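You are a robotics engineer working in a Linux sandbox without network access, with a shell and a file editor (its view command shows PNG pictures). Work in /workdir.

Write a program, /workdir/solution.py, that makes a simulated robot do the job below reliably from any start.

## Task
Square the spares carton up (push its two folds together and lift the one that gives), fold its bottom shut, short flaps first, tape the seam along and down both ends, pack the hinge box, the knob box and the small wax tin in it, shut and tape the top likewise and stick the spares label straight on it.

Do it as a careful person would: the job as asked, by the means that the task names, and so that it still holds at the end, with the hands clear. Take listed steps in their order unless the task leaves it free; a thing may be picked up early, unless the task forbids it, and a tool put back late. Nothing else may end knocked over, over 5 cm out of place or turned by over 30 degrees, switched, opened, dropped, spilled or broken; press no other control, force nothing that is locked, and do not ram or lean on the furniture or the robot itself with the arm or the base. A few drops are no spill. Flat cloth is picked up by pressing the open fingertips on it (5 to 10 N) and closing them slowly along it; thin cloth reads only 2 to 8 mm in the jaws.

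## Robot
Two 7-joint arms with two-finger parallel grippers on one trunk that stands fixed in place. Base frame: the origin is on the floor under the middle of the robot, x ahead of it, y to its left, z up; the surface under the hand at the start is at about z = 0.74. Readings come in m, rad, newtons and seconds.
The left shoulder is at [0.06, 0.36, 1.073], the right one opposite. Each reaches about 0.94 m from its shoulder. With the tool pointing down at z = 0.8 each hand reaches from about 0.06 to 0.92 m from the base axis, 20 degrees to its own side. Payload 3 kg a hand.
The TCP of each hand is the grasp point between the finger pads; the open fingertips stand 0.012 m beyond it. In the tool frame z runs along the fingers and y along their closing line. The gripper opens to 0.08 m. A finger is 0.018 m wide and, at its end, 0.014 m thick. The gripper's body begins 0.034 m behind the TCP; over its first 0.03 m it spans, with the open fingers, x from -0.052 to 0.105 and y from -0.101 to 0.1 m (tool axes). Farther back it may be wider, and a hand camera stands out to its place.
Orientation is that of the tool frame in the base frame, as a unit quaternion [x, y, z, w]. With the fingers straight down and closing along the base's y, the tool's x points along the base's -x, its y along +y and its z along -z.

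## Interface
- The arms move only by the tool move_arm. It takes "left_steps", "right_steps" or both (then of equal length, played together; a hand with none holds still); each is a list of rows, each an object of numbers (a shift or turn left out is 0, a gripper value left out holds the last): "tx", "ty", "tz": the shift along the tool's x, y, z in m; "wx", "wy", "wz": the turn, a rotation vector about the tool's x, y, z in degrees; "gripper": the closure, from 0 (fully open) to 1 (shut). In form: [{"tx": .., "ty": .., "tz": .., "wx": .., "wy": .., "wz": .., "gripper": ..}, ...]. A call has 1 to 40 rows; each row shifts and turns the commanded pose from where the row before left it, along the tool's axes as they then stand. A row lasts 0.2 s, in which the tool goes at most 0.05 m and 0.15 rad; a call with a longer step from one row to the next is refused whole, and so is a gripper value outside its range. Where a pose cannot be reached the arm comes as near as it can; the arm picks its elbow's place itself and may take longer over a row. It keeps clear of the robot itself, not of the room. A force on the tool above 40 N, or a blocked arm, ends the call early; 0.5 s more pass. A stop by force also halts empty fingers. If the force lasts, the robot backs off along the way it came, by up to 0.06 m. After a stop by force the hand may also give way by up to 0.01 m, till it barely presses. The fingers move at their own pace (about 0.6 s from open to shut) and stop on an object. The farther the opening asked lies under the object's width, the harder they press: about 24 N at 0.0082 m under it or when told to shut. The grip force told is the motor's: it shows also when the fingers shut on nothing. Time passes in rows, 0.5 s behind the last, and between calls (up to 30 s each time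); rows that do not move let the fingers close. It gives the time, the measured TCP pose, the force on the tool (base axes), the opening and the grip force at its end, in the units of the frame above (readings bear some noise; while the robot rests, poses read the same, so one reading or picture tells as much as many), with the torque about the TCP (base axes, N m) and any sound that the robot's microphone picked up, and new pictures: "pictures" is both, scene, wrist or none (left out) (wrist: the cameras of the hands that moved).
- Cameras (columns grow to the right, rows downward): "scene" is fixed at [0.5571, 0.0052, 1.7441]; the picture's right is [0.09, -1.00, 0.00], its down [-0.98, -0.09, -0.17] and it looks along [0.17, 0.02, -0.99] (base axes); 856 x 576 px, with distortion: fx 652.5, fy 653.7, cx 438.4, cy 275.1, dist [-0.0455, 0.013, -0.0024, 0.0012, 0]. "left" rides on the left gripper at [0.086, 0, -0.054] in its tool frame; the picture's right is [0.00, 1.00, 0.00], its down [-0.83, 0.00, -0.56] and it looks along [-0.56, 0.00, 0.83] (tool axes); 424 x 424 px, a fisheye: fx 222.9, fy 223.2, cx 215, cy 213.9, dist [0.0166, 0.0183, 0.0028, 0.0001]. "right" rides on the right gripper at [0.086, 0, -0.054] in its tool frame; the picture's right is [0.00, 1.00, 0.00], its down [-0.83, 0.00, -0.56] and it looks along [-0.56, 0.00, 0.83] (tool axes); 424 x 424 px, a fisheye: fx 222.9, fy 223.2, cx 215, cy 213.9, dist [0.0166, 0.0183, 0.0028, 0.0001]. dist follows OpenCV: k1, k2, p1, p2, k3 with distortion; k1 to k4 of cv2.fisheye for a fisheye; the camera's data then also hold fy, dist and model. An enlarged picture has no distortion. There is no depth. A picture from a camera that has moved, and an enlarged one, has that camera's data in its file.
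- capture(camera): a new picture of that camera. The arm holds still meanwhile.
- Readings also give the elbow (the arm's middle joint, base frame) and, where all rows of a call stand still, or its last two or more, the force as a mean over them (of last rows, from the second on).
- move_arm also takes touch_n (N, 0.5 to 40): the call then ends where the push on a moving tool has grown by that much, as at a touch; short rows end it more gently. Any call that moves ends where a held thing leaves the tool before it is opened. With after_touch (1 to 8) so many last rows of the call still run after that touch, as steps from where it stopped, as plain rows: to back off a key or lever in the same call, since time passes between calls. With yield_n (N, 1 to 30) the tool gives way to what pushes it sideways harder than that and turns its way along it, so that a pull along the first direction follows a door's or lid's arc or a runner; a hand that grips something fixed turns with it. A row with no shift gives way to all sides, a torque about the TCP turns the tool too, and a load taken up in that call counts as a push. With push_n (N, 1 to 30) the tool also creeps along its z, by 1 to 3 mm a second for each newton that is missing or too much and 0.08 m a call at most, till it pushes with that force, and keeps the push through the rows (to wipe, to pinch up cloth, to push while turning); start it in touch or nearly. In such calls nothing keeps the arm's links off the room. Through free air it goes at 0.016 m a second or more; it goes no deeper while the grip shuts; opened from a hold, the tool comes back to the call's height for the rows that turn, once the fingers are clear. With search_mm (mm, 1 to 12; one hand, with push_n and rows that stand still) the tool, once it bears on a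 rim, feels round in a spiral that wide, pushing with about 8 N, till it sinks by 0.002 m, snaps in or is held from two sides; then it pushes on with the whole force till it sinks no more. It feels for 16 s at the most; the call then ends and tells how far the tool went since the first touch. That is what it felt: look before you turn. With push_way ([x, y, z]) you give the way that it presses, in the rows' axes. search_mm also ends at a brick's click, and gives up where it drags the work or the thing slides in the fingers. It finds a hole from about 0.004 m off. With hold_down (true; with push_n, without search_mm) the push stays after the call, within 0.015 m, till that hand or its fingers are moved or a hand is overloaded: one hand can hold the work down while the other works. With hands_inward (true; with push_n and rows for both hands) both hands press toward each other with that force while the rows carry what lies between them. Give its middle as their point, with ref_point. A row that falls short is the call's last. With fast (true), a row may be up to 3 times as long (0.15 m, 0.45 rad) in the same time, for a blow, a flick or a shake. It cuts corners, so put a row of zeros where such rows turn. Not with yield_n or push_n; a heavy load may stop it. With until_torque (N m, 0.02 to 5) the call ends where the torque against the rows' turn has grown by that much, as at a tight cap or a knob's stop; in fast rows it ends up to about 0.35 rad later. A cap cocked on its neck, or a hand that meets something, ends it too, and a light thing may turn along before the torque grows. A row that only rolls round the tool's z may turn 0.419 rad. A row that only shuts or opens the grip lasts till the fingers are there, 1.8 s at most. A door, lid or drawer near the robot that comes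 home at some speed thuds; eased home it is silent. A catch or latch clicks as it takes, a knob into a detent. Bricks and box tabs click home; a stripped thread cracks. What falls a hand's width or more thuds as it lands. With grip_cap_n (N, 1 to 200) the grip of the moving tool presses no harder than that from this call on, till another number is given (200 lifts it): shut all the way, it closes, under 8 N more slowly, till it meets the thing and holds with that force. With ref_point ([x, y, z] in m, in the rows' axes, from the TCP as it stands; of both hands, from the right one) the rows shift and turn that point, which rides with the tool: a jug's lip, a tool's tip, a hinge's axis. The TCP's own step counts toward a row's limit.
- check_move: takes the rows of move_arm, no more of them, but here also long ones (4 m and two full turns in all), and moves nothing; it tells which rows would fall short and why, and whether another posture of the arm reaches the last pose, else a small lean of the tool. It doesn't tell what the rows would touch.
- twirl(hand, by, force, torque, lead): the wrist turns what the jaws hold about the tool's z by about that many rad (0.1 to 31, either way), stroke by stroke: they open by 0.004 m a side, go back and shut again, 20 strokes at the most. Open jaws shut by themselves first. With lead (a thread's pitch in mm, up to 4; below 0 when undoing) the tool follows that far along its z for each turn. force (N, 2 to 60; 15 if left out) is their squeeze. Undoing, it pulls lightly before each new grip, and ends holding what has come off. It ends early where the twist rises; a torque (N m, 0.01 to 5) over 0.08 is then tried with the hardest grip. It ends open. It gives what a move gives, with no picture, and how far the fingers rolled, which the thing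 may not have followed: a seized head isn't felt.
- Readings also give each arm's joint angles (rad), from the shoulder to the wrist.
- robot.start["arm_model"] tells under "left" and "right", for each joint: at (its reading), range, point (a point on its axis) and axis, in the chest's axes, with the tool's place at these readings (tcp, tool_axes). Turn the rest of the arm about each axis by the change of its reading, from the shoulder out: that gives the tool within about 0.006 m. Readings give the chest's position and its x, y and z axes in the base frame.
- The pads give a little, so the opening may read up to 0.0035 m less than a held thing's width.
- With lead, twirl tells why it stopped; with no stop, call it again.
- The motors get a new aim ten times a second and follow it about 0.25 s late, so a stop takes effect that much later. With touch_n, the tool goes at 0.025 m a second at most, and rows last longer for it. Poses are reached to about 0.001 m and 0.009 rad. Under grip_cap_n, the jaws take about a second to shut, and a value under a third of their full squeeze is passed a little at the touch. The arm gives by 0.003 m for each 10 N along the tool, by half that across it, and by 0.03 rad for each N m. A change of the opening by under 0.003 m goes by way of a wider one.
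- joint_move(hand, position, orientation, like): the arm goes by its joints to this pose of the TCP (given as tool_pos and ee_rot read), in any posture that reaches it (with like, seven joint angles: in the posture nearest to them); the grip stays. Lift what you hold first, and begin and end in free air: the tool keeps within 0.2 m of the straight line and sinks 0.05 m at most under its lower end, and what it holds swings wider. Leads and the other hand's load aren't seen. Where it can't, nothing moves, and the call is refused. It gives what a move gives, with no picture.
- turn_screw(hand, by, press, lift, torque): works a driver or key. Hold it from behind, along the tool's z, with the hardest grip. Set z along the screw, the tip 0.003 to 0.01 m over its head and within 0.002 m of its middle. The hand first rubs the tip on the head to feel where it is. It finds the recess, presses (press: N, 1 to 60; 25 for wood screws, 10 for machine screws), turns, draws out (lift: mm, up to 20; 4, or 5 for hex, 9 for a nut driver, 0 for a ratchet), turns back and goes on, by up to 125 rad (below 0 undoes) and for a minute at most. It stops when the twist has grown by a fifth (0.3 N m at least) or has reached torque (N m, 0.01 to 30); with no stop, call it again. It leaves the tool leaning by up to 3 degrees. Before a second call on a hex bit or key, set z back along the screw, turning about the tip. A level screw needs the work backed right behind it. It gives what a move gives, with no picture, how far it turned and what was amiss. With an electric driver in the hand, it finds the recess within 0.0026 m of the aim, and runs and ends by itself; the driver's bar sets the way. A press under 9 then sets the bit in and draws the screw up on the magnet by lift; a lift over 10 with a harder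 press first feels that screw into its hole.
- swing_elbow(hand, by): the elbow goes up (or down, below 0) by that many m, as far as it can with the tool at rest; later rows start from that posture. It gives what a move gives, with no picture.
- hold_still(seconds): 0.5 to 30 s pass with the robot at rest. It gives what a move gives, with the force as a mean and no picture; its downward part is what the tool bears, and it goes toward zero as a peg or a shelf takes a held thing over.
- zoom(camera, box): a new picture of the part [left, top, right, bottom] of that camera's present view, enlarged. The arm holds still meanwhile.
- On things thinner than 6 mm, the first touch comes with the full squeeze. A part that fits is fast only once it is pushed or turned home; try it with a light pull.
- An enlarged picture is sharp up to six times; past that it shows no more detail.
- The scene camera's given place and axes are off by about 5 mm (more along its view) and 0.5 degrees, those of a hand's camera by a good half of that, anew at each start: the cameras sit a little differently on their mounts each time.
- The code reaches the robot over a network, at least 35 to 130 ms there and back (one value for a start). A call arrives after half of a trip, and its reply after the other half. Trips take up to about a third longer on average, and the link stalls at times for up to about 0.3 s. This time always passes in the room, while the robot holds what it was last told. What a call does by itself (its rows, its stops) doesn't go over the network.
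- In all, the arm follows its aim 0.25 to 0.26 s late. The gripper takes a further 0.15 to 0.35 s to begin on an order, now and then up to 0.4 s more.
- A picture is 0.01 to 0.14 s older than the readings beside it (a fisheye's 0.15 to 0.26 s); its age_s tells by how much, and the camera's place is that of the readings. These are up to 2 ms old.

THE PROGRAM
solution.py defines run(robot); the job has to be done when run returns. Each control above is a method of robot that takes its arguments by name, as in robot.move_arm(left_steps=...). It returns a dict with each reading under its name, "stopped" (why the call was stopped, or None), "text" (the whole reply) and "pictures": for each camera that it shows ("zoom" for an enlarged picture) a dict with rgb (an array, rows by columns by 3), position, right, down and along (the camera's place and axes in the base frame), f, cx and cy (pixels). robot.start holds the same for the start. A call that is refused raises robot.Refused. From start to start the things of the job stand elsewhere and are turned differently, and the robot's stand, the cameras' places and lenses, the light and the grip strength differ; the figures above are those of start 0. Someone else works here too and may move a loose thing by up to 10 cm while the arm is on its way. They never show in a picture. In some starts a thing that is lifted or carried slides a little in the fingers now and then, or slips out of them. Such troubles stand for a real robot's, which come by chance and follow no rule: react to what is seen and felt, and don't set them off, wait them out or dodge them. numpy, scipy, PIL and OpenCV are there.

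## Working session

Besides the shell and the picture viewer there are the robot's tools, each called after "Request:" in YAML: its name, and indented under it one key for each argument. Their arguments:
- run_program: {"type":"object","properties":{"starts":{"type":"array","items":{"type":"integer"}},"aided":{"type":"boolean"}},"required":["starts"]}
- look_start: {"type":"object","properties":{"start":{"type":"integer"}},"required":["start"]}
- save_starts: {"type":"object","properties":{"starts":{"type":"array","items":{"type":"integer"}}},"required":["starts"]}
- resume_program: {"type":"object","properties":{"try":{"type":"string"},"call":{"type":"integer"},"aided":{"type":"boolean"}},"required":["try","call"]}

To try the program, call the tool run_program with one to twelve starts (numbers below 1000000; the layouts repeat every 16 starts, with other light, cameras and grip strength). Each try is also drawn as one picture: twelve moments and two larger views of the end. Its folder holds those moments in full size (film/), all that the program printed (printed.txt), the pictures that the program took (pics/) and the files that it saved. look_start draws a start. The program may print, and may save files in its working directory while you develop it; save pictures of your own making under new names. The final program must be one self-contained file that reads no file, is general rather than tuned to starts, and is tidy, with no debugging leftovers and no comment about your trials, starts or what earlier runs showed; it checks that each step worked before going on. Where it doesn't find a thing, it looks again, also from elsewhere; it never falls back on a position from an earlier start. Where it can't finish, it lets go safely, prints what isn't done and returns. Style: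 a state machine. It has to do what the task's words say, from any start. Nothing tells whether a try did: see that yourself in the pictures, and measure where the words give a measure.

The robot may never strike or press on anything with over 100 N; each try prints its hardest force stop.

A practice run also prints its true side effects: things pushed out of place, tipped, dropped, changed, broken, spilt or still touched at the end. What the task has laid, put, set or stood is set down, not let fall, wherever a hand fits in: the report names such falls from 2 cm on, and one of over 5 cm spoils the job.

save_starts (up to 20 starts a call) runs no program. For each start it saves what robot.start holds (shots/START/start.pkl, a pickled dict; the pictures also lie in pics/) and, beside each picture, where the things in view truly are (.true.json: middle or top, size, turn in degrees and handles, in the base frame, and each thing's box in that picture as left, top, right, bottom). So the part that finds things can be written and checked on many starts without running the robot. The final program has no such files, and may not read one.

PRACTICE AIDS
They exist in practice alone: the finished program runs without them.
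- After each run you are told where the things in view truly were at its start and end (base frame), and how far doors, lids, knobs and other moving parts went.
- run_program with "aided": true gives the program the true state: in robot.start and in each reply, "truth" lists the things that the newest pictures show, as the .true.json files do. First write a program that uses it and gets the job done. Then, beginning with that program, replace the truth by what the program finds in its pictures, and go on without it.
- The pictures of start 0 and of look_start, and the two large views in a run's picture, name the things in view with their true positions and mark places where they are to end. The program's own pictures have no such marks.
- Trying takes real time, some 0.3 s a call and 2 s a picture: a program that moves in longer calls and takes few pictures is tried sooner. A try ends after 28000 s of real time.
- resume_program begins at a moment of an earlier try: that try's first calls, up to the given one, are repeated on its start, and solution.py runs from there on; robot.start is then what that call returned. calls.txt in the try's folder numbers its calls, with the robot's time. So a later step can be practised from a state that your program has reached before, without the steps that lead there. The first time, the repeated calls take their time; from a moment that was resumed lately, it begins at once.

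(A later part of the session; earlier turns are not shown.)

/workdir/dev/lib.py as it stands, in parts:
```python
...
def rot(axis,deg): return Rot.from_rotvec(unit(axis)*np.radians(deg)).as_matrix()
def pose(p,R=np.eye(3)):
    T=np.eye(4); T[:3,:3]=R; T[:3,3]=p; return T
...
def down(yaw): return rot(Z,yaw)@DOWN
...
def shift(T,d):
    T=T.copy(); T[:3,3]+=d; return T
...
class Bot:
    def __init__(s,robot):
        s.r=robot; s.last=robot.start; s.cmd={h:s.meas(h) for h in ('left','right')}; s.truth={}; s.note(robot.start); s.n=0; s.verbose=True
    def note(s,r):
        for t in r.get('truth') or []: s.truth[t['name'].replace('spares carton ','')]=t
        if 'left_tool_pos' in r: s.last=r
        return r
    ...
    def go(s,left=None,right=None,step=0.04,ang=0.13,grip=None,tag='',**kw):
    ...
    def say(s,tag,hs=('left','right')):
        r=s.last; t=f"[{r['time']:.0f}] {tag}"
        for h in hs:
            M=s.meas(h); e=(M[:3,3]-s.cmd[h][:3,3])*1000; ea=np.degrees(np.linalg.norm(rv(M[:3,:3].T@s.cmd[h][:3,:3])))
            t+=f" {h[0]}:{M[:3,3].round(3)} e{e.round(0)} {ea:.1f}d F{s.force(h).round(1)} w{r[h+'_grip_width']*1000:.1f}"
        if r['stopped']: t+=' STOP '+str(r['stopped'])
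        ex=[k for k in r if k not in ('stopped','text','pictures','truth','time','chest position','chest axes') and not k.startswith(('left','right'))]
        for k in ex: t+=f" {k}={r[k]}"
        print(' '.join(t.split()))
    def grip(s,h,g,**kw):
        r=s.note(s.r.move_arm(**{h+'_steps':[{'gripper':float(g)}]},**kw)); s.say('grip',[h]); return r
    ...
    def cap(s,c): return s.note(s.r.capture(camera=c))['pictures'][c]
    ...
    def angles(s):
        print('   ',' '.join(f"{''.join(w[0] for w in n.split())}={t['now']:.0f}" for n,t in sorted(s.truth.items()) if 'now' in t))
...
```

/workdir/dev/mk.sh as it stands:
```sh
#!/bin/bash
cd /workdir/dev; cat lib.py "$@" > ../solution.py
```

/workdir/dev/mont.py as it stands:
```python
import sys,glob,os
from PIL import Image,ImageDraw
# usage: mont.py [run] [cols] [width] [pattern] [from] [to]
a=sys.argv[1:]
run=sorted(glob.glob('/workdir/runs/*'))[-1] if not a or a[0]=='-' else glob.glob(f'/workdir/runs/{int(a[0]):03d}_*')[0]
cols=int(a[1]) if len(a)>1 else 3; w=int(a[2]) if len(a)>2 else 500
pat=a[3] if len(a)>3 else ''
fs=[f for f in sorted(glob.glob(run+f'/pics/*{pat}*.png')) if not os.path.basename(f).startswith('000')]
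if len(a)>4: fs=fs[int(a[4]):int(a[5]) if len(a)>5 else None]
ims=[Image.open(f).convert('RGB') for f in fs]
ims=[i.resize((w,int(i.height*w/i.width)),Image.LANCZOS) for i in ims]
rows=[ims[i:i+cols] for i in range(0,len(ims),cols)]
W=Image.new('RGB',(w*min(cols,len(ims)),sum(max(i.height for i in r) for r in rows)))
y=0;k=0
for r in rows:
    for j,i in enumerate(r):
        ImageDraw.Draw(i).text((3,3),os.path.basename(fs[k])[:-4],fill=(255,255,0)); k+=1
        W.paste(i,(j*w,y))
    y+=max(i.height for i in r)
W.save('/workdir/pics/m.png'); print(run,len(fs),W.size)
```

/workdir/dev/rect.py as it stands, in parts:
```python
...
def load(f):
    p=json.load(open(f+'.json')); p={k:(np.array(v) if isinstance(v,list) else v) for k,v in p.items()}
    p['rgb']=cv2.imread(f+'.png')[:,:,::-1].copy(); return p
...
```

Request:
run_program:
  starts: [12]
  aided: true

```text
start 12: the program ran to its end; ended at 18 s after 18 calls; force stops 1, the hardest at 40 N; side effects: sp carton right is still touched; sp carton left is still touched; picture: runs/004_start12/film.png
truly, at the start (base frame, m): hinge box middle [0.693, 0.389, 0.755], turned 103.0 degrees; spares carton inside top [0.655, 0.1, 0.823], turned -90.0 degrees; knob box middle [0.89, 0.248, 0.758], turned -3.0 degrees; small wax tin middle [0.846, 0.375, 0.757], turned -157.0 degrees; spares label middle [0.815, -0.3, 0.815], turned -90.0 degrees; red tape gun middle [0.635, -0.366, 0.769], turned 82.0 degrees; spares carton back bottom flap middle [0.609, -0.06, 0.751], turned to 0.0 degrees (shut 90.0, open 0.0); spares carton back wall middle [0.7, -0.06, 0.751], turned to 178.0 degrees (shut 90.0, open 0.0); label feeder middle [0.841, -0.3, 0.777], turned -90.0 degrees; spares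 carton back top flap middle [0.791, -0.06, 0.751], turned to 0.0 degrees (shut 90.0, open 0.0); spares carton left bottom flap middle [0.613, 0.13, 0.748], turned to 0.0 degrees (shut 90.0, open 0.0); spares carton front bottom flap middle [0.609, 0.1, 0.742], turned to 0.0 degrees (shut 90.0, open 0.0); spares carton left wall middle [0.7, 0.13, 0.748], turned to 2.0 degrees (shut 90.0, open 0.0)
truly, at the end (base frame, m): hinge box middle [0.693, 0.389, 0.755], turned 103.0 degrees; spares carton inside top [0.659, 0.157, 0.855], turned -90.0 degrees; knob box middle [0.89, 0.248, 0.758], turned -3.0 degrees; small wax tin middle [0.846, 0.375, 0.757], turned -157.0 degrees; spares label middle [0.815, -0.3, 0.815], turned -90.0 degrees; spares carton left wall middle [0.703, 0.161, 0.774], turned to 2.0 degrees (shut 90.0, open 0.0); spares carton left top flap middle [0.791, 0.162, 0.774], turned to 0.0 degrees (shut 90.0, open 0.0); spares carton left bottom flap middle [0.616, 0.16, 0.774], turned to 0.0 degrees (shut 90.0, open 0.0); spares carton back wall middle [0.705, -0.017, 0.84], turned to 178.0 degrees (shut 90.0, open 0.0); spares carton front top flap middle [0.795, 0.131, 0.778], turned to 0.0 degrees (shut 90.0, open 0.0); spares carton front bottom flap middle [0.612, 0.13, 0.778], turned to 0.0 degrees (shut 90.0, open 0.0); spares carton back bottom flap middle [0.613, -0.018, 0.84], turned to 0.0 degrees (shut 90.0, open 0.0); spares carton back top flap middle [0.796, -0.017, 0.84], turned to 0.0 degrees (shut 90.0, open 0.0); label feeder middle [0.841, -0.3, 0.777], turned -90.0 degrees; red tape gun middle [0.635, -0.366, 0.769], turned 82.0 degrees; carton leaflet middle [1.089, 0.05, 0.873], turned -90.0 degrees
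truly, parts that move: spares carton back bottom flap turns from 90 (shut) to 0 (open) degrees: 0 at the start, 0 to 0 on the way, 0 at the end; spares carton back wall turns from 90 (shut) to 0 (open) degrees: 178 at the start, 178 to 178 on the way, 178 at the end; spares carton back top flap turns from 90 (shut) to 0 (open) degrees: 0 at the start, 0 to 0 on the way, 0 at the end; spares carton left bottom flap turns from 90 (shut) to 0 (open) degrees: 0 at the start, 0 to 0 on the way, 0 at the end; spares carton front bottom flap turns from 90 (shut) to 0 (open) degrees: 0 at the start, 0 to 0 on the way, 0 at the end; spares carton left wall turns from 90 (shut) to 0 (open) degrees: 2 at the start, 2 to 2 on the way, 2 at the end; spares carton left top flap turns from 90 (shut) to 0 (open) degrees: 0 at the start, 0 to 0 on the way, 0 at the end; spares carton front top flap turns from 90 (shut) to 0 (open) degrees: 0 at the start, 0 to 0 on the way, 0 at the end
 one
[8] touch l:[0.701 0.22 0.757] e[1. 1. 0.] 0.2d F[-0.5 0.6 0.4] w39.9 r:[ 0.7 -0.176 0.753] e[-0. -1. -1.] 0.2d F[ 0.1 -0.9 -0.8] w40.1 STOP stopped in row 6 (left hand): the force on the tool changed by as much as was asked; the commanded pose now lies on the row's line, as far along as the tool got stops so far=1, the hardest at 40 N stopped in row 6 (left hand)=the force on the tool changed by as much as was asked; the commanded pose now lies on the row's line, as far along as the tool got
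    bbf=0 btf=0 bw=178 fbf=0 ftf=0 lbf=0 ltf=0 lw=2
    in [0.656, 0.103, 0.823] -90.0
[9] push l:[0.701 0.22 0.757] e[0. 0. 0.] 0.1d F[0.4 0.1 1. ] w39.9 r:[ 0.7 -0.175 0.753] e[ 1. -1. 0.] 0.0d F[ 0.3 -1.4 0.2] w40.1 stops so far=1, the hardest at 40 N
[9] push l:[0.701 0.221 0.757] e[-0. 1. 0.] 0.0d F[-0.1 0.6 2. ] w39.9 r:[ 0.7 -0.175 0.754] e[ 0. -1. 0.] 0.0d F[-0.7 -2.7 0.4] w40.1 stops so far=1, the hardest at 40 N
[10] push l:[0.701 0.221 0.757] e[-0. 1. 0.] 0.0d F[0.1 1.8 1.8] w39.9 r:[ 0.7 -0.174 0.754] e[ 0. -2. 0.] 0.0d F[ 0.6 -3. 0.3] w40.1 stops so far=1, the hardest at 40 N
    bbf=0 btf=0 bw=178 fbf=0 ftf=0 lbf=0 ltf=0 lw=2
    in [0.656, 0.104, 0.823] -90.0
[11] arc5 l:[0.701 0.222 0.758] e[0. 2. 1.] 0.1d F[-0.6 3.2 1.7] w39.9 r:[ 0.699 -0.173 0.767] e[-0. -2. -0.] 0.2d F[-1.1 -2.6 -1.4] w40.1 stops so far=1, the hardest at 40 N
    bbf=0 btf=0 bw=178 fbf=0 ftf=0 lbf=0 ltf=0 lw=2
    in [0.656, 0.108, 0.827] -90.0
[13] arc10 l:[0.701 0.222 0.758] e[0. 2. 1.] 0.1d F[-0.5 5.5 1.8] w39.9 r:[ 0.7 -0.171 0.78 ] e[ 0. -2. -1.] 0.2d F[-0.6 -6.1 0.4] w40.1 stops so far=1, the hardest at 40 N
    bbf=0 btf=0 bw=178 fbf=0 ftf=0 lbf=0 ltf=0 lw=2
    in [0.656, 0.112, 0.831] -90.0
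[14] arc20 l:[0.701 0.225 0.758] e[0. 5. 1.] 0.3d F[-0.2 8.6 2. ] w39.9 r:[ 0.7 -0.166 0.808] e[ 0. -5. 0.] 0.3d F[-0.4 -9.5 0.4] w40.1 stops so far=1, the hardest at 40 N
    bbf=0 btf=0 bw=178 fbf=0 ftf=0 lbf=0 ltf=0 lw=2
    in [0.656, 0.121, 0.838] -90.0
[16] arc35 l:[0.702 0.23 0.758] e[ 1. 10. 1.] 0.8d F[ 0.2 16.6 2.6] w39.9 r:[ 0.702 -0.152 0.845] e[ 2. -11. 1.] 0.5d F[ -1. -19.8 3.9] w40.1 stops so far=1, the hardest at 40 N
    bbf=0 btf=0 bw=178 fbf=0 ftf=0 lbf=0 ltf=0 lw=2
    in [0.657, 0.137, 0.847] -90.0
[18] arc50 l:[0.703 0.239 0.76 ] e[ 3. 19. 3.] 1.5d F[ 0.2 29.8 4.7] w39.9 r:[ 0.704 -0.131 0.88 ] e[ 5. -20. 6.] 0.8d F[ -0.8 -38.2 12.8] w40.1 stops so far=1, the hardest at 40 N
    bbf=0 btf=0 bw=178 fbf=0 ftf=0 lbf=0 ltf=0 lw=2
    in [0.659, 0.157, 0.855] -90.0
```

```bash
cd /workdir; python3 dev/mont.py - 3 500
```

```text
/workdir/runs/004_start12 7 (1500, 1008)
```

View /workdir/pics/m.png

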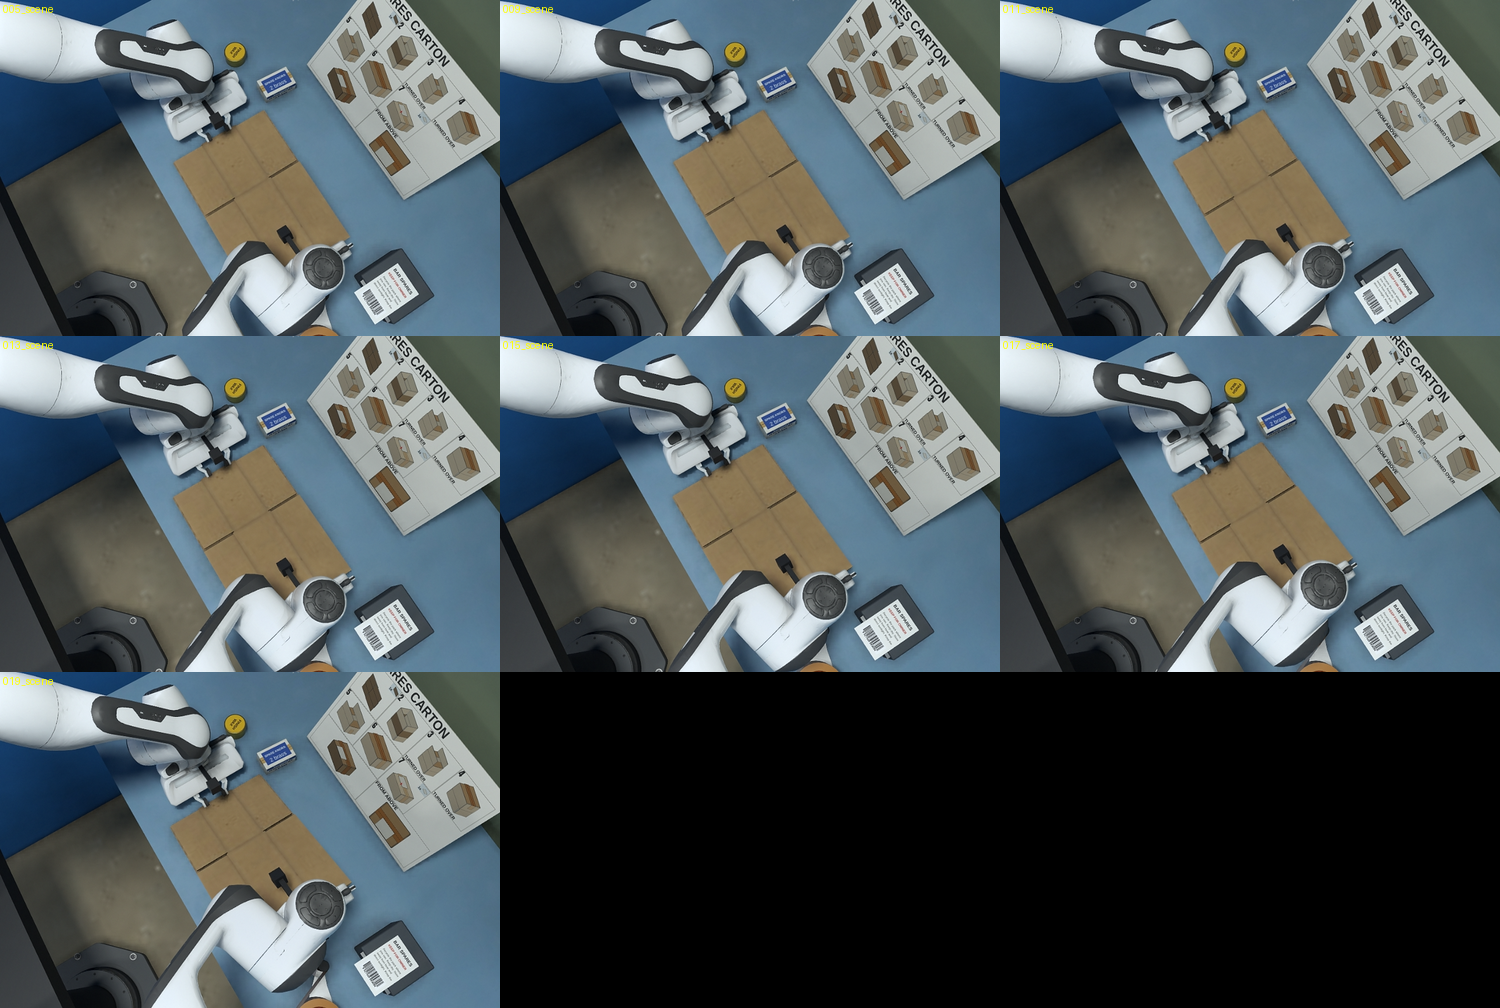

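```bash
cd /workdir; head -c 1200 runs/004_start12/printed.txt; python3 - <<'E'
import json
T={}
for c in ['scene','left','right']:
    for t in json.load(open(f'shots/12/pics/000_{c}.true.json'))['things']: T[t['name']]=t
for s in (3,9,11):
  for c in ['scene','left','right']:
    for t in json.load(open(f'shots/{s}/pics/000_{c}.true.json'))['things']:
        if 'carton' in t['name'] and t['name'] not in T: print(s,t)
for n,t in T.items():
    if 'carton' in n: print({k:v for k,v in t.items() if k not in('box','moves','shut_open')})
E
```

```text
[4] above l:[0.7 0.235 0.856] e[ 0. 1. -1.] 0.4d F[ 0.6 -0.7 0. ] w39.9 r:[ 0.699 -0.189 0.853] e[-1. 0. -1.] 0.3d F[ 0.2 -0.1 0.6] w40.1
[6] down l:[0.698 0.233 0.756] e[-2. -1. -1.] 0.4d F[-0.2 -1.3 -0.1] w39.9 r:[ 0.7 -0.191 0.753] e[-0. -2. -1.] 0.2d F[ 0.9 -0.9 0.1] w40.1 STOP stopped in row 6 (right hand): the force on the tool passed its limit at 40 N (the readings are from after the stop); the commanded pose is now the measured one stops so far=1, the hardest at 40 N stopped in row 6 (right hand)=the force on the tool passed its limit at 40 N (the readings are from after the stop); the commanded pose is now the measured one
[8] touch l:[0.701 0.22 0.757] e[1. 1. 0.] 0.2d F[-0.5 0.6 0.4] w39.9 r:[ 0.7 -0.176 0.753] e[-0. -1. -1.] 0.2d F[ 0.1 -0.9 -0.8] w40.1 STOP stopped in row 6 (left hand): the force on the tool changed by as much as was asked; the commanded pose now lies on the row's line, as far along as the tool got stops so far=1, the hardest at 40 N stopped in row 6 (left hand)=the force on the tool changed by as much as was asked; the commanded pose now lies on the row's line, as far along as the tool got
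    bbf=0 btf=0 bw=178 fbf=0 ftf=0 lbf=0 ltf=0 lw=2
    in [0.9 {'name': 'spares carton', 'centre': [0.7, 0.1, 0.742], 'size': [0.22, 0.101, 0.004], 'yaw': -90.0, 'tilt': 0, 'foot_top_z': [0.74, 0.743], 'box': [414, 325, 547, 405]}
9 {'name': 'spares carton front top flap', 'centre': [0.791, 0.1, 0.742], 'handles': [[0.824, 0.1, 0.742]], 'moves': 'turns', 'axis': [0.0, -1.0, 0.0], 'pivot': [0.751, 0.1, 0.742], 'now': 0.0, 'shut_open': [90.0, 0.0], 'box': [376, 254, 492, 356]}
9 {'name': 'spares carton left top flap', 'centre': [0.787, 0.13, 0.748], 'handles': [[0.82, 0.13, 0.748]], 'moves': 'turns', 'axis': [0.0, 1.0, -0.03], 'pivot': [0.747, 0.13, 0.748], 'now': 0.0, 'shut_open': [90.0, 0.0], 'box': [378, 255, 491, 356]}
9 {'name': 'spares carton', 'centre': [0.7, 0.1, 0.742], 'size': [0.22, 0.101, 0.004], 'yaw': -90.0, 'tilt': 0, 'foot_top_z': [0.74, 0.743]}
9 {'name': 'spares carton front top flap', 'centre': [0.791, 0.1, 0.742], 'handles': [[0.824, 0.1, 0.742]], 'moves': 'turns', 'axis': [0.0, -1.0, 0.0], 'pivot': [0.751, 0.1, 0.742], 'now': 0.0, 'shut_open': [90.0, 0.0]}
9 {'name': 'spares carton left top flap', 'centre': [0.787, 0.13, 0.748], 'handles': [[0.82, 0.13, 0.748]], 'moves': 'turns', 'axis': [0.0, 1.0, -0.03], 'pivot': [0.747, 0.13, 0.748], 'now': 0.0, 'shut_open': [90.0, 0.0], 'box': [125, 262, 192, 288]}
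9 {'name': 'spares carton', 'centre': [0.7, 0.1, 0.742], 'size': [0.22, 0.101, 0.004], 'yaw': -90.0, 'tilt': 0, 'foot_top_z': [0.74, 0.743]}
9 {'name': 'spares carton front top flap', 'centre': [0.791, 0.1, 0.742], 'handles': [[0.824, 0.1, 0.742]], 'moves': 'turns', 'axis': [0.0, -1.0, 0.0], 'pivot': [0.751, 0.1, 0.742], 'now': 0.0, 'shut_open': [90.0, 0.0], 'box': [305, 204, 318, 239]}
9 {'name': 'spares carton left top flap', 'centre': [0.787, 0.13, 0.748], 'handles': [[0.82, 0.13, 0.748]], 'moves': 'turns', 'axis': [0.0, 1.0, -0.03], 'pivot': [0.747, 0.13, 0.748], 'now': 0.0, 'shut_open': [90.0, 0.0], 'box': [307, 201, 385, 240]}
11 {'name': 'spares carton', 'centre': [0.7, 0.0, 0.742], 'size': [0.22, 0.101, 0.004], 'yaw': -90.0, 'tilt': 0, 'foot_top_z': [0.74, 0.743], 'box': [401, 311, 521, 401]}
11 {'name': 'spares carton front top flap', 'centre': [0.791, 0.0, 0.742], 'handles': [[0.824, 0.0, 0.742]], 'moves': 'turns', 'axis': [0.0, -1.0, 0.0], 'pivot': [0.751, 0.0, 0.742], 'now': 0.0, 'shut_open': [90.0, 0.0], 'box': [355, 258, 461, 363]}
11 {'name': 'spares carton left top flap', 'centre': [0.787, 0.03, 0.748], 'handles': [[0.82, 0.03, 0.748]], 'moves': 'turns', 'axis': [0.0, 1.0, -0.03], 'pivot': [0.747, 0.03, 0.748], 'now': 0.0, 'shut_open': [90.0, 0.0], 'box': [357, 259, 462, 363]}
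11 {'name': 'spares carton', 'centre': [0.7, 0.0, 0.742], 'size': [0.22, 0.101, 0.004], 'yaw': -90.0, 'tilt': 0, 'foot_top_z': [0.74, 0.743]}
11 {'name': 'spares carton front top flap', 'centre': [0.791, 0.0, 0.742], 'handles': [[0.824, 0.0, 0.742]], 'moves': 'turns', 'axis': [0.0, -1.0, 0.0], 'pivot': [0.751, 0.0, 0.742], 'now': 0.0, 'shut_open': [90.0, 0.0], 'box': [82, 246, 147, 272]}
11 {'name': 'spares carton left top flap', 'centre': [0.787, 0.03, 0.748], 'handles': [[0.82, 0.03, 0.748]], 'moves': 'turns', 'axis': [0.0, 1.0, -0.03], 'pivot': [0.747, 0.03, 0.748], 'now': 0.0, 'shut_open': [90.0, 0.0], 'box': [83, 246, 146, 274]}
11 {'name': 'spares carton', 'centre': [0.7, 0.0, 0.742], 'size': [0.22, 0.101, 0.004], 'yaw': -90.0, 'tilt': 0, 'foot_top_z': [0.74, 0.743]}
11 {'name': 'spares carton front top flap', 'centre': [0.791, 0.0, 0.742], 'handles': [[0.824, 0.0, 0.742]], 'moves': 'turns', 'axis': [0.0, -1.0, 0.0], 'pivot': [0.751, 0.0, 0.742], 'now': 0.0, 'shut_open': [90.0, 0.0], 'box': [310, 214, 322, 246]}
11 {'name': 'spares carton left top flap', 'centre': [0.787, 0.03, 0.748], 'handles': [[0.82, 0.03, 0.748]], 'moves': 'turns', 'axis': [0.0, 1.0, -0.03], 'pivot': [0.747, 0.03, 0.748], 'now': 0.0, 'shut_open': [90.0, 0.0], 'box': [311, 212, 385, 247]}
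{'name': 'spares carton inside', 'top': [0.655, 0.1, 0.823], 'size': [0.208, 0.148], 'yaw': -90.0}
{'name': 'spares carton back bottom flap', 'centre': [0.609, -0.06, 0.751], 'handles': [[0.576, -0.096, 0.751]], 'axis': [0.0, -1.0, 0.0], 'pivot': [0.649, -0.06, 0.751], 'now': 0.0}
{'name': 'spares carton back wall', 'centre': [0.7, -0.06, 0.751], 'axis': [-1.0, 0.0, 0.0], 'pivot': [0.7, -0.17, 0.749], 'now': 178.0}
{'name': 'spares carton back top flap', 'centre': [0.791, -0.06, 0.751], 'handles': [[0.824, -0.06, 0.751]], 'axis': [0.0, 1.0, 0.0], 'pivot': [0.751, -0.06, 0.751], 'now': 0.0}
{'name': 'spares carton left bottom flap', 'centre': [0.613, 0.13, 0.748], 'handles': [[0.58, 0.104, 0.749]], 'axis': [0.0, -1.0, 0.03], 'pivot': [0.653, 0.13, 0.748], 'now': 0.0}
{'name': 'spares carton front bottom flap', 'centre': [0.609, 0.1, 0.742], 'handles': [[0.576, 0.136, 0.742]], 'axis': [0.0, 1.0, 0.0], 'pivot': [0.649, 0.1, 0.742], 'now': 0.0}
{'name': 'spares carton left wall', 'centre': [0.7, 0.13, 0.748], 'axis': [-1.0, 0.0, 0.0], 'pivot': [0.7, 0.05, 0.749], 'now': 2.0}
```

```bash
cd /workdir/dev; python3 - <<'E'
s=open('lib.py').read()
s=s.replace("""t+=' STOP '+str(r['stopped'])""","""t+=' STOP '+str(r['stopped'])[11:75]""")
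s=s.replace("not k.startswith(('left','right'))","not k.startswith(('left','right','stop'))")
s=s.replace("""    def grip(s,h,g""","""    def still(s,h=('left','right'),n=3,tag='still',**kw):
        if isinstance(h,str): h=[h]
        r=s.note(s.r.move_arm(**{k+'_steps':[{}]*n for k in h},**kw))
        if tag: s.say(tag,h)
        return r
    def grip(s,h,g""")
s+='''
def tip(P,R,d): return pose(np.array(P)-R@np.array(d),R)
def look(b,c='scene'):
    b.cap(c); b.angles()
'''
open('lib.py','w').write(s)
E
cat > e2.py <<'E'
def run(robot):
    b=Bot(robot)
    A=np.array([.7,.21,.74]); C=np.array([.7,-.17,.74])
    for tl,tr,hl,hr in ((0,0,.0007,.001),(7,7,.0025,.010),(7,0,.0025,.001)):
        print('VARIANT',tl,tr,hl,hr)
        RL=rot(X,-tl)@down(90); RR=rot(X,tr)@down(-90)
        L=tip(A+[0,.008,hl],RL,[.009,0,.012]); R=tip(C+[0,-.008,hr],RR,[.009,0,.012])
        b.verbose=False
        b.go(left=shift(L,[0,0,.03]),right=shift(R,[0,0,.03]),grip=.5,tag='above')
        b.go(left=shift(L,[0,0,.006]),right=shift(R,[0,0,.006]),step=.01); b.still(tag='')
        b.verbose=True
        b.go(left=L,right=R,step=.002,tag='down')
        b.go(left=shift(L,[0,-.012,0]),right=shift(R,[0,.012,0]),step=.002,tag='push1')
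        b.go(left=shift(L,[0,-.022,0]),right=shift(R,[0,.022,0]),step=.002,tag='push2')
        look(b)
        b.go(left=shift(L,[0,-.022,0]),right=shift(R,[0,.022,0.008]),step=.002,tag='lift')
        b.go(left=shift(L,[0,-.022,0]),right=shift(R,[0,.022,0.02]),step=.003,tag='lift')
        look(b)
        if b.truth['back wall']['now']<174: break
        b.verbose=False
        b.go(left=[shift(L,[0,-.01,0]),L],right=[shift(R,[0,.01,0.02]),shift(R,[0,0,.02])],step=.005)
E
./mk.sh e2.py
```

```text
(no output)
```

Request:
run_program:
  starts: [12]
  aided: true

```text
start 12: the program ran to its end; ended at 25 s after 21 calls; force stops 0; side effects: sp carton is still touched; sp carton right is still touched; sp carton back is still touched; sp carton left is still touched; picture: runs/005_start12/film.png
truly, at the start (base frame, m): hinge box middle [0.693, 0.389, 0.755], turned 103.0 degrees; spares carton inside top [0.655, 0.1, 0.823], turned -90.0 degrees; knob box middle [0.89, 0.248, 0.758], turned -3.0 degrees; small wax tin middle [0.846, 0.375, 0.757], turned -157.0 degrees; spares label middle [0.815, -0.3, 0.815], turned -90.0 degrees; red tape gun middle [0.635, -0.366, 0.769], turned 82.0 degrees; spares carton back bottom flap middle [0.609, -0.06, 0.751], turned to 0.0 degrees (shut 90.0, open 0.0); spares carton back wall middle [0.7, -0.06, 0.751], turned to 178.0 degrees (shut 90.0, open 0.0); label feeder middle [0.841, -0.3, 0.777], turned -90.0 degrees; spares carton back top flap middle [0.791, -0.06, 0.751], turned to 0.0 degrees (shut 90.0, open 0.0); spares carton left bottom flap middle [0.613, 0.13, 0.748], turned to 0.0 degrees (shut 90.0, open 0.0); spares carton front bottom flap middle [0.609, 0.1, 0.742],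 turned to 0.0 degrees (shut 90.0, open 0.0); spares carton left wall middle [0.7, 0.13, 0.748], turned to 2.0 degrees (shut 90.0, open 0.0)
truly, at the end (base frame, m): hinge box middle [0.693, 0.389, 0.755], turned 103.0 degrees; spares carton inside top [0.656, 0.098, 0.823], turned -90.0 degrees; knob box middle [0.89, 0.248, 0.758], turned -3.0 degrees; small wax tin middle [0.846, 0.375, 0.757], turned -157.0 degrees; spares label middle [0.815, -0.3, 0.815], turned -90.0 degrees; spares carton left wall middle [0.701, 0.13, 0.76], turned to 10.0 degrees (shut 90.0, open 0.0); spares carton back wall middle [0.701, -0.059, 0.774], turned to 170.0 degrees (shut 90.0, open 0.0); spares carton left top flap middle [0.788, 0.13, 0.76], turned to 0.0 degrees (shut 90.0, open 0.0); spares carton left bottom flap middle [0.613, 0.13, 0.76], turned to 0.0 degrees (shut 90.0, open 0.0); spares carton back top flap middle [0.792, -0.059, 0.773], turned to 0.1 degrees (shut 90.0, open 0.0); spares carton front top flap middle [0.792, 0.099, 0.742], turned to 0.0 degrees (shut 90.0, open 0.0); spares carton back bottom flap middle [0.61, -0.06, 0.773], turned to 0.1 degrees (shut 90.0, open 0.0); spares carton front bottom flap middle [0.609, 0.098, 0.742], turned to 0.0 degrees (shut 90.0, open 0.0); red tape gun middle [0.635, -0.366, 0.769], turned 82.0 degrees; label feeder middle [0.841, -0.3, 0.777], turned -90.0 degrees; carton leaflet middle [1.089, 0.05, 0.873], turned -90.0 degrees
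truly, parts that move: spares carton back bottom flap turns from 90 (shut) to 0 (open) degrees: 0 at the start, 0 to 0.1 on the way, 0.1 at the end; spares carton back wall turns from 90 (shut) to 0 (open) degrees: 178 at the start, 170 to 178 on the way, 170 at the end; spares carton back top flap turns from 90 (shut) to 0 (open) degrees: 0 at the start, 0 to 0.1 on the way, 0.1 at the end; spares carton left bottom flap turns from 90 (shut) to 0 (open) degrees: 0 at the start, 0 to 0 on the way, 0 at the end; spares carton front bottom flap turns from 90 (shut) to 0 (open) degrees: 0 at the start, 0 to 0 on the way, 0 at the end; spares carton left wall turns from 90 (shut) to 0 (open) degrees: 2 at the start, 2 to 10 on the way, 10 at the end; spares carton left top flap turns from 90 (shut) to 0 (open) degrees: 0 at the start, 0 to 0 on the way, 0 at the end; spares carton front top flap turns from 90 (shut) to 0 (open) degrees: 0 at the start, 0 to 0 on the way, 0 at the end
VARIANT 0 0 0.0007 0.001
[7] down l:[0.7 0.227 0.752] e[-0. -0. -0.] 0.2d F[-0.2 -0.8 1.2] w39.9 r:[ 0.7 -0.186 0.752] e[ 0. 1. -1.] 0.2d F[-0.5 0.3 -0.5] w40.1
[9] push1 l:[0.701 0.218 0.753] e[1. 3. 0.] 0.0d F[-0.7 5.9 2.4] w39.9 r:[ 0.7 -0.179 0.753] e[ 1. -4. -0.] 0.3d F[-1.4 -7.1 1.2] w40.1
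[10] push2 l:[0.701 0.218 0.752] e[ 1. 13. -0.] 0.5d F[ 1.5 24.5 3.6] w39.9 r:[ 0.702 -0.179 0.753] e[ 2. -14. -0.] 0.6d F[ 1. -25.3 3.1] w40.1
    bbf=0 btf=0 bw=178 fbf=0 ftf=0 lbf=0 ltf=0 lw=2
[12] lift l:[0.701 0.218 0.752] e[ 1. 13. -0.] 0.5d F[ 0.8 23.4 3.9] w39.9 r:[ 0.702 -0.179 0.759] e[ 2. -14. -2.] 0.8d F[ 0.3 -25.6 -0.3] w40.1
[13] lift l:[0.701 0.218 0.752] e[ 1. 13. -0.] 0.5d F[ 0.4 23.4 4. ] w39.9 r:[ 0.701 -0.178 0.772] e[ 1. -13. -1.] 0.8d F[ -0.1 -23.7 1.2] w40.1
    bbf=0 btf=0 bw=178 fbf=0 ftf=0 lbf=0 ltf=0 lw=2
VARIANT 7 7 0.0025 0.01
[19] down l:[0.701 0.229 0.753] e[ 1. 1. -0.] 0.2d F[-0.4 0.5 -0.1] w39.9 r:[ 0.7 -0.188 0.761] e[ 0. -0. 0.] 0.1d F[0.6 0.2 0.2] w40.1
[21] push1 l:[0.7 0.22 0.753] e[0. 3. 0.] 0.2d F[-0.5 6.5 1.2] w39.9 r:[ 0.7 -0.18 0.76] e[ 0. -4. -0.] 0.2d F[ 0.1 -6.6 -0.7] w40.1
[22] push2 l:[0.701 0.219 0.753] e[ 1. 12. -0.] 0.6d F[ 0.8 23.5 0. ] w39.9 r:[ 0.702 -0.181 0.76 ] e[ 2. -14. -0.] 0.9d F[ 0.1 -24.7 -0.2] w40.1
    bbf=0 btf=0 bw=178 fbf=0 ftf=0 lbf=0 ltf=0 lw=2
[24] lift l:[0.701 0.219 0.753] e[ 1. 12. -0.] 0.8d F[ 0.4 24.1 0.4] w39.9 r:[ 0.702 -0.18 0.768] e[ 2. -14. -1.] 0.9d F[ -0.7 -24. 0.4] w40.1
[25] lift l:[0.702 0.218 0.753] e[ 2. 11. -0.] 0.7d F[ 0.1 23.8 0.2] w39.9 r:[ 0.702 -0.179 0.782] e[ 2. -13. 2.] 0.8d F[ 0. -21.6 4. ] w40.1
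    bbf=0 btf=0 bw=170 fbf=0 ftf=0 lbf=0 ltf=0 lw=10
```

```bash
cd /workdir; head -c 1300 $(ls -d runs/* | tail -1)/printed.txt
```

```text
VARIANT 0 0 0.0007 0.001
[7] down l:[0.7 0.227 0.752] e[-0. -0. -0.] 0.2d F[-0.2 -0.8 1.2] w39.9 r:[ 0.7 -0.186 0.752] e[ 0. 1. -1.] 0.2d F[-0.5 0.3 -0.5] w40.1
[9] push1 l:[0.701 0.218 0.753] e[1. 3. 0.] 0.0d F[-0.7 5.9 2.4] w39.9 r:[ 0.7 -0.179 0.753] e[ 1. -4. -0.] 0.3d F[-1.4 -7.1 1.2] w40.1
[10] push2 l:[0.701 0.218 0.752] e[ 1. 13. -0.] 0.5d F[ 1.5 24.5 3.6] w39.9 r:[ 0.702 -0.179 0.753] e[ 2. -14. -0.] 0.6d F[ 1. -25.3 3.1] w40.1
    bbf=0 btf=0 bw=178 fbf=0 ftf=0 lbf=0 ltf=0 lw=2
[12] lift l:[0.701 0.218 0.752] e[ 1. 13. -0.] 0.5d F[ 0.8 23.4 3.9] w39.9 r:[ 0.702 -0.179 0.759] e[ 2. -14. -2.] 0.8d F[ 0.3 -25.6 -0.3] w40.1
[13] lift l:[0.701 0.218 0.752] e[ 1. 13. -0.] 0.5d F[ 0.4 23.4 4. ] w39.9 r:[ 0.701 -0.178 0.772] e[ 1. -13. -1.] 0.8d F[ -0.1 -23.7 1.2] w40.1
    bbf=0 btf=0 bw=178 fbf=0 ftf=0 lbf=0 ltf=0 lw=2
VARIANT 7 7 0.0025 0.01
[19] down l:[0.701 0.229 0.753] e[ 1. 1. -0.] 0.2d F[-0.4 0.5 -0.1] w39.9 r:[ 0.7 -0.188 0.761] e[ 0. -0. 0.] 0.1d F[0.6 0.2 0.2] w40.1
[21] push1 l:[0.7 0.22 0.753] e[0. 3. 0.] 0.2d F[-0.5 6.5 1.2] w39.9 r:[ 0.7 -0.18 0.76] e[ 0. -4. -0.] 0.2d F[ 0.1 -6.6 -0.7] w40.1
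[22] push2 l:[0.701 0.219 0.753] e[ 1. 12. -0.] 0.6d F[ 0.8 23.5 0. ] w39.9 r:[ 0.702 -0.181 0.76 ] e[ 2. -14. -0.] 0.9d F[ 0.1 -24.7 -0.2] w40.1
    bbf=0 btf=0 bw=178 fbf
```

```bash
cd /workdir/dev; python3 - <<'E'
s=open('lib.py').read()
s=s.replace("s.r=robot; s.last=robot.start;","s.r=robot; s.last=robot.start if 'left_tool_pos' in robot.start else robot.hold_still(seconds=.5);")
open('lib.py','w').write(s)
E
cat > e3.py <<'E'
def run(robot):
    b=Bot(robot); print(list(robot.start))
    A=np.array([.7,.21,.74]); C=np.array([.7,-.17,.74])
    RL=rot(X,-7)@down(90); RR=rot(X,7)@down(-90)
    L=tip(A+[0,.008,.0025],RL,[.009,0,.012]); R=tip(C+[0,-.008,.01],RR,[.009,0,.012])
    b.cmd=dict(left=shift(L,[0,-.022,0]),right=shift(R,[0,.022,0.02]))
    def Cp(th,pre=0.):
        t=np.radians(th); return tip([.7,-.01-.16*np.cos(t)-.0035*np.sin(t)+pre,.7435+.16*np.sin(t)-.004],RR,[.009,0,.012])
    def Lp(tl,pre): return tip(A+[0,-pre,.001+.018*np.sin(np.radians(tl))],rot(X,-tl)@down(90),[-.009,0,.012])
    L0=shift(L,[0,-.008-.004,0])
    for th in (15,25,35,45):
        b.go(left=L0,right=Cp(th,.004),step=.006,tag=f'arc{th}'); b.still(); look(b)
    for th in (35,25,15):
        b.go(left=L0,right=shift(Cp(th,.0),[0,-.003,0]),step=.006,tag=f'arc{th}'); b.still(); look(b)
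    b.go(right=shift(b.cmd['right'],[0,-.02,0.0]),step=.006); look(b)
    robot.hold_still(seconds=5); look(b)
E
./mk.sh e3.py
```

```text
(no output)
```

Request:
resume_program:
  try: "005_start12"
  call: 21
  aided: true

```text
start 12: the program ran to its end; ended at 51 s after 25 calls; force stops 0; side effects: sp carton left is still touched; picture: runs/006_start12/film.png
truly, at the start (base frame, m): hinge box middle [0.693, 0.389, 0.755], turned 103.0 degrees; spares carton inside top [0.655, 0.1, 0.823], turned -90.0 degrees; knob box middle [0.89, 0.248, 0.758], turned -3.0 degrees; small wax tin middle [0.846, 0.375, 0.757], turned -157.0 degrees; spares label middle [0.815, -0.3, 0.815], turned -90.0 degrees; red tape gun middle [0.635, -0.366, 0.769], turned 82.0 degrees; spares carton back bottom flap middle [0.609, -0.06, 0.751], turned to 0.0 degrees (shut 90.0, open 0.0); spares carton back wall middle [0.7, -0.06, 0.751], turned to 178.0 degrees (shut 90.0, open 0.0); label feeder middle [0.841, -0.3, 0.777], turned -90.0 degrees; spares carton back top flap middle [0.791, -0.06, 0.751], turned to 0.0 degrees (shut 90.0, open 0.0); spares carton left bottom flap middle [0.613, 0.13, 0.748], turned to 0.0 degrees (shut 90.0, open 0.0); spares carton front bottom flap middle [0.609, 0.1, 0.742], turned to 0.0 degrees (shut 90.0, open 0.0); spares carton left wall middle [0.7, 0.13, 0.748], turned to 2.0 degrees (shut 90.0, open 0.0)
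truly, at the end (base frame, m): hinge box middle [0.693, 0.389, 0.755], turned 103.0 degrees; spares carton inside top [0.654, 0.096, 0.823], turned -90.0 degrees; knob box middle [0.89, 0.248, 0.758], turned -3.0 degrees; small wax tin middle [0.846, 0.375, 0.757], turned -157.0 degrees; spares label middle [0.815, -0.3, 0.815], turned -90.0 degrees; spares carton left wall middle [0.699, 0.129, 0.764], turned to 13.4 degrees (shut 90.0, open 0.0); spares carton left top flap middle [0.786, 0.129, 0.764], turned to 0.0 degrees (shut 90.0, open 0.0); spares carton left bottom flap middle [0.611, 0.129, 0.764], turned to 0.0 degrees (shut 90.0, open 0.0); spares carton back wall middle [0.699, -0.06, 0.783], turned to 166.6 degrees (shut 90.0, open 0.0); spares carton right top flap middle [0.786, -0.092, 0.76], turned to -0.0 degrees (shut 90.0, open 0.0); spares carton front top flap middle [0.79, 0.096, 0.742], turned to 0.0 degrees (shut 90.0, open 0.0); spares carton front bottom flap middle [0.607, 0.096, 0.742], turned to 0.0 degrees (shut 90.0, open 0.0); red tape gun middle [0.635, -0.366, 0.769], turned 82.0 degrees; spares carton back top flap middle [0.79, -0.06, 0.783], turned to 0.1 degrees (shut 90.0, open 0.0); spares carton back bottom flap middle [0.607, -0.06, 0.783], turned to 0.1 degrees (shut 90.0, open 0.0); label feeder middle [0.841, -0.3, 0.777], turned -90.0 degrees
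truly, parts that move: spares carton back bottom flap turns from 90 (shut) to 0 (open) degrees: 0 at the start, 0 to 0.1 on the way, 0.1 at the end; spares carton back wall turns from 90 (shut) to 0 (open) degrees: 178 at the start, 138 to 178 on the way, 166.6 at the end; spares carton back top flap turns from 90 (shut) to 0 (open) degrees: 0 at the start, 0 to 0.1 on the way, 0.1 at the end; spares carton left bottom flap turns from 90 (shut) to 0 (open) degrees: 0 at the start, 0 to 0 on the way, 0 at the end; spares carton front bottom flap turns from 90 (shut) to 0 (open) degrees: 0 at the start, 0 to 0 on the way, 0 at the end; spares carton left wall turns from 90 (shut) to 0 (open) degrees: 2 at the start, 2 to 42 on the way, 13.4 at the end; spares carton left top flap turns from 90 (shut) to 0 (open) degrees: 0 at the start, 0 to 0 on the way, 0 at the end; spares carton front top flap turns from 90 (shut) to 0 (open) degrees: 0 at the start, 0 to 0 on the way, 0 at the end
7 0.22 0.753] e[ 0. 3. -0.] 0.3d F[ 0.1 5.5 -0.2] w39.9 r:[ 0.7 -0.176 0.791] e[ 0. -4. -0.] 0.3d F[ 0.9 -8.3 0.2] w40.1
[27] still l:[0.7 0.22 0.753] e[ 0. 3. -0.] 0.2d F[ 0.6 6.6 -0.2] w39.9 r:[ 0.7 -0.176 0.791] e[ 0. -4. -1.] 0.3d F[ 1.9 -7.4 0.3] w40.1
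    bbf=0 btf=0 bw=167 fbf=0 ftf=0 lbf=0 ltf=0 lw=13 rtf=-0
[29] arc25 l:[0.7 0.22 0.753] e[ 0. 4. -0.] 0.4d F[-0.5 7.6 -0.5] w39.9 r:[ 0.7 -0.167 0.817] e[ 0. -4. -1.] 0.3d F[-1.2 -7. 0.9] w40.1
[30] still l:[0.7 0.22 0.753] e[ 0. 4. -0.] 0.4d F[-0.8 8.7 0.6] w39.9 r:[ 0.7 -0.167 0.817] e[ 0. -4. -1.] 0.2d F[-0.4 -7. 1.1] w40.1
    bbf=0 btf=0 bw=157 fbf=0 ftf=0 lbf=0 ltf=0 lw=23 rtf=-0
[32] arc35 l:[0.7 0.22 0.753] e[ 0. 4. -0.] 0.2d F[0.2 8.4 0.9] w39.9 r:[ 0.701 -0.152 0.844] e[ 1. -3. 2.] 0.2d F[-1.4 -8.3 3. ] w40.1
[33] still l:[0.7 0.22 0.753] e[ 0. 4. -0.] 0.2d F[-0.6 8.3 -0.2] w39.9 r:[ 0.701 -0.152 0.844] e[ 1. -3. 2.] 0.1d F[-1.1 -7.5 2.9] w40.1
    bbf=0 btf=0 bw=146 fbf=0 ftf=0 lbf=0 ltf=0 lw=34 rtf=-0
[35] arc45 l:[0.701 0.222 0.754] e[1. 6. 1.] 1.1d F[-1. 10.7 0.6] w39.9 r:[ 0.701 -0.138 0.863] e[ 1. -6. -0.] 0.3d F[ 0. -12.1 0.8] w40.1
[36] still l:[0.701 0.222 0.754] e[1. 6. 1.] 1.2d F[-0.5 11.6 2.2] w39.9 r:[ 0.701 -0.137 0.863] e[ 1. -5. -0.] 0.3d F[ -0.4 -12.4 0.1] w40.1
    bbf=0 btf=0 bw=138 fbf=0 ftf=0 lbf=0 ltf=0 lw=42 rtf=-0
[38] arc35 l:[0.7 0.218 0.754] e[-0. 1. 0.] 0.1d F[-0.3 3.7 0.9] w39.9 r:[ 0.7 -0.157 0.843] e[-0. -0. 1.] 0.1d F[ 0.5 -1.5 -0.1] w40.1
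[39] still l:[0.7 0.218 0.754] e[-0. 1. 0.] 0.1d F[0.6 2.4 0.9] w39.9 r:[ 0.7 -0.157 0.843] e[-0. -0. 1.] 0.1d F[ 0.3 -3.7 0.5] w40.1
    bbf=0 btf=0 bw=146 fbf=0 ftf=0 lbf=0 ltf=0 lw=34 rtf=-0
[40] arc25 l:[0.7 0.216 0.754] e[-0. 0. 0.] 0.1d F[0.3 1.9 0.7] w39.9 r:[ 0.7 -0.171 0.82 ] e[-0. -1. 2.] 0.1d F[-0.6 -2.1 -0.2] w40.1
[42] still l:[0.7 0.216 0.754] e[-0. 0. 0.] 0.1d F[-1.1 1.9 0.6] w39.9 r:[ 0.7 -0.171 0.82 ] e[-0. -1. 2.] 0.2d F[ 0.2 -0.5 0. ] w40.1
    bbf=0 btf=0 bw=157 fbf=0 ftf=0 lbf=0 ltf=0 lw=23 rtf=-0
[43] arc15 l:[0.7 0.216 0.754] e[-0. 0. 0.] 0.1d F[0.1 0.7 0.6] w39.9 r:[ 0.7 -0.18 0.792] e[ 0. -1. 0.] 0.1d F[-1.4 -0.7 0.1] w40.1
[44] still l:[0.7 0.216 0.754] e[-0. 0. 0.] 0.1d F[-0.7 0.5 0.4] w39.9 r:[ 0.7 -0.18 0.792] e[ 0. -1. 0.] 0.2d F[-0.4 -0.7 0.8] w40.1
    bbf=0 btf=0 bw=166 fbf=0 ftf=0 lbf=0 ltf=0 lw=14 rtf=-0
[46] r:[ 0.7 -0.199 0.792] e[ 0. -0. -0.] 0.2d F[-0.4 0.3 0.1] w40.1
    bbf=0 btf=0 bw=167 fbf=0 ftf=0 lbf=0 ltf=0 lw=13 rtf=-0
    bbf=0 btf=0 bw=167 fbf=0 ftf=0 lbf=0 ltf=0 lw=13 rtf=-0
```

```bash
cd /workdir; head -c 1300 $(ls -d runs/* | tail -1)/printed.txt
```

```text
['stopped', 'text', 'time', 'left_tool_pos', 'left_ee_rot', 'left_ft_force', 'left_moment', 'left_grip_width', 'left_grip_force', 'left_joint angles', 'left_elbow', 'right_tool_pos', 'right_ee_rot', 'right_ft_force', 'right_moment', 'right_grip_width', 'right_grip_force', 'right_joint angles', 'right_elbow', 'chest position', 'chest axes', 'taken', 'truth', 'pictures', 'arm_model']
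[26] arc15 l:[0.7 0.22 0.753] e[ 0. 3. -0.] 0.3d F[ 0.1 5.5 -0.2] w39.9 r:[ 0.7 -0.176 0.791] e[ 0. -4. -0.] 0.3d F[ 0.9 -8.3 0.2] w40.1
[27] still l:[0.7 0.22 0.753] e[ 0. 3. -0.] 0.2d F[ 0.6 6.6 -0.2] w39.9 r:[ 0.7 -0.176 0.791] e[ 0. -4. -1.] 0.3d F[ 1.9 -7.4 0.3] w40.1
    bbf=0 btf=0 bw=167 fbf=0 ftf=0 lbf=0 ltf=0 lw=13 rtf=-0
[29] arc25 l:[0.7 0.22 0.753] e[ 0. 4. -0.] 0.4d F[-0.5 7.6 -0.5] w39.9 r:[ 0.7 -0.167 0.817] e[ 0. -4. -1.] 0.3d F[-1.2 -7. 0.9] w40.1
[30] still l:[0.7 0.22 0.753] e[ 0. 4. -0.] 0.4d F[-0.8 8.7 0.6] w39.9 r:[ 0.7 -0.167 0.817] e[ 0. -4. -1.] 0.2d F[-0.4 -7. 1.1] w40.1
    bbf=0 btf=0 bw=157 fbf=0 ftf=0 lbf=0 ltf=0 lw=23 rtf=-0
[32] arc35 l:[0.7 0.22 0.753] e[ 0. 4. -0.] 0.2d F[0.2 8.4 0.9] w39.9 r:[ 0.701 -0.152 0.844] e[ 1. -3. 2.] 0.2d F[-1.4 -8.3 3. ] w40.1
[33] still l:[0.7 0.22 0.753] e[ 0. 4. -0.] 0.2d F[-0.6 8.3 -0.2] w39.9 r:[ 0.701 -0.152 0.844] e[ 1. -3. 2.] 0.1d
```

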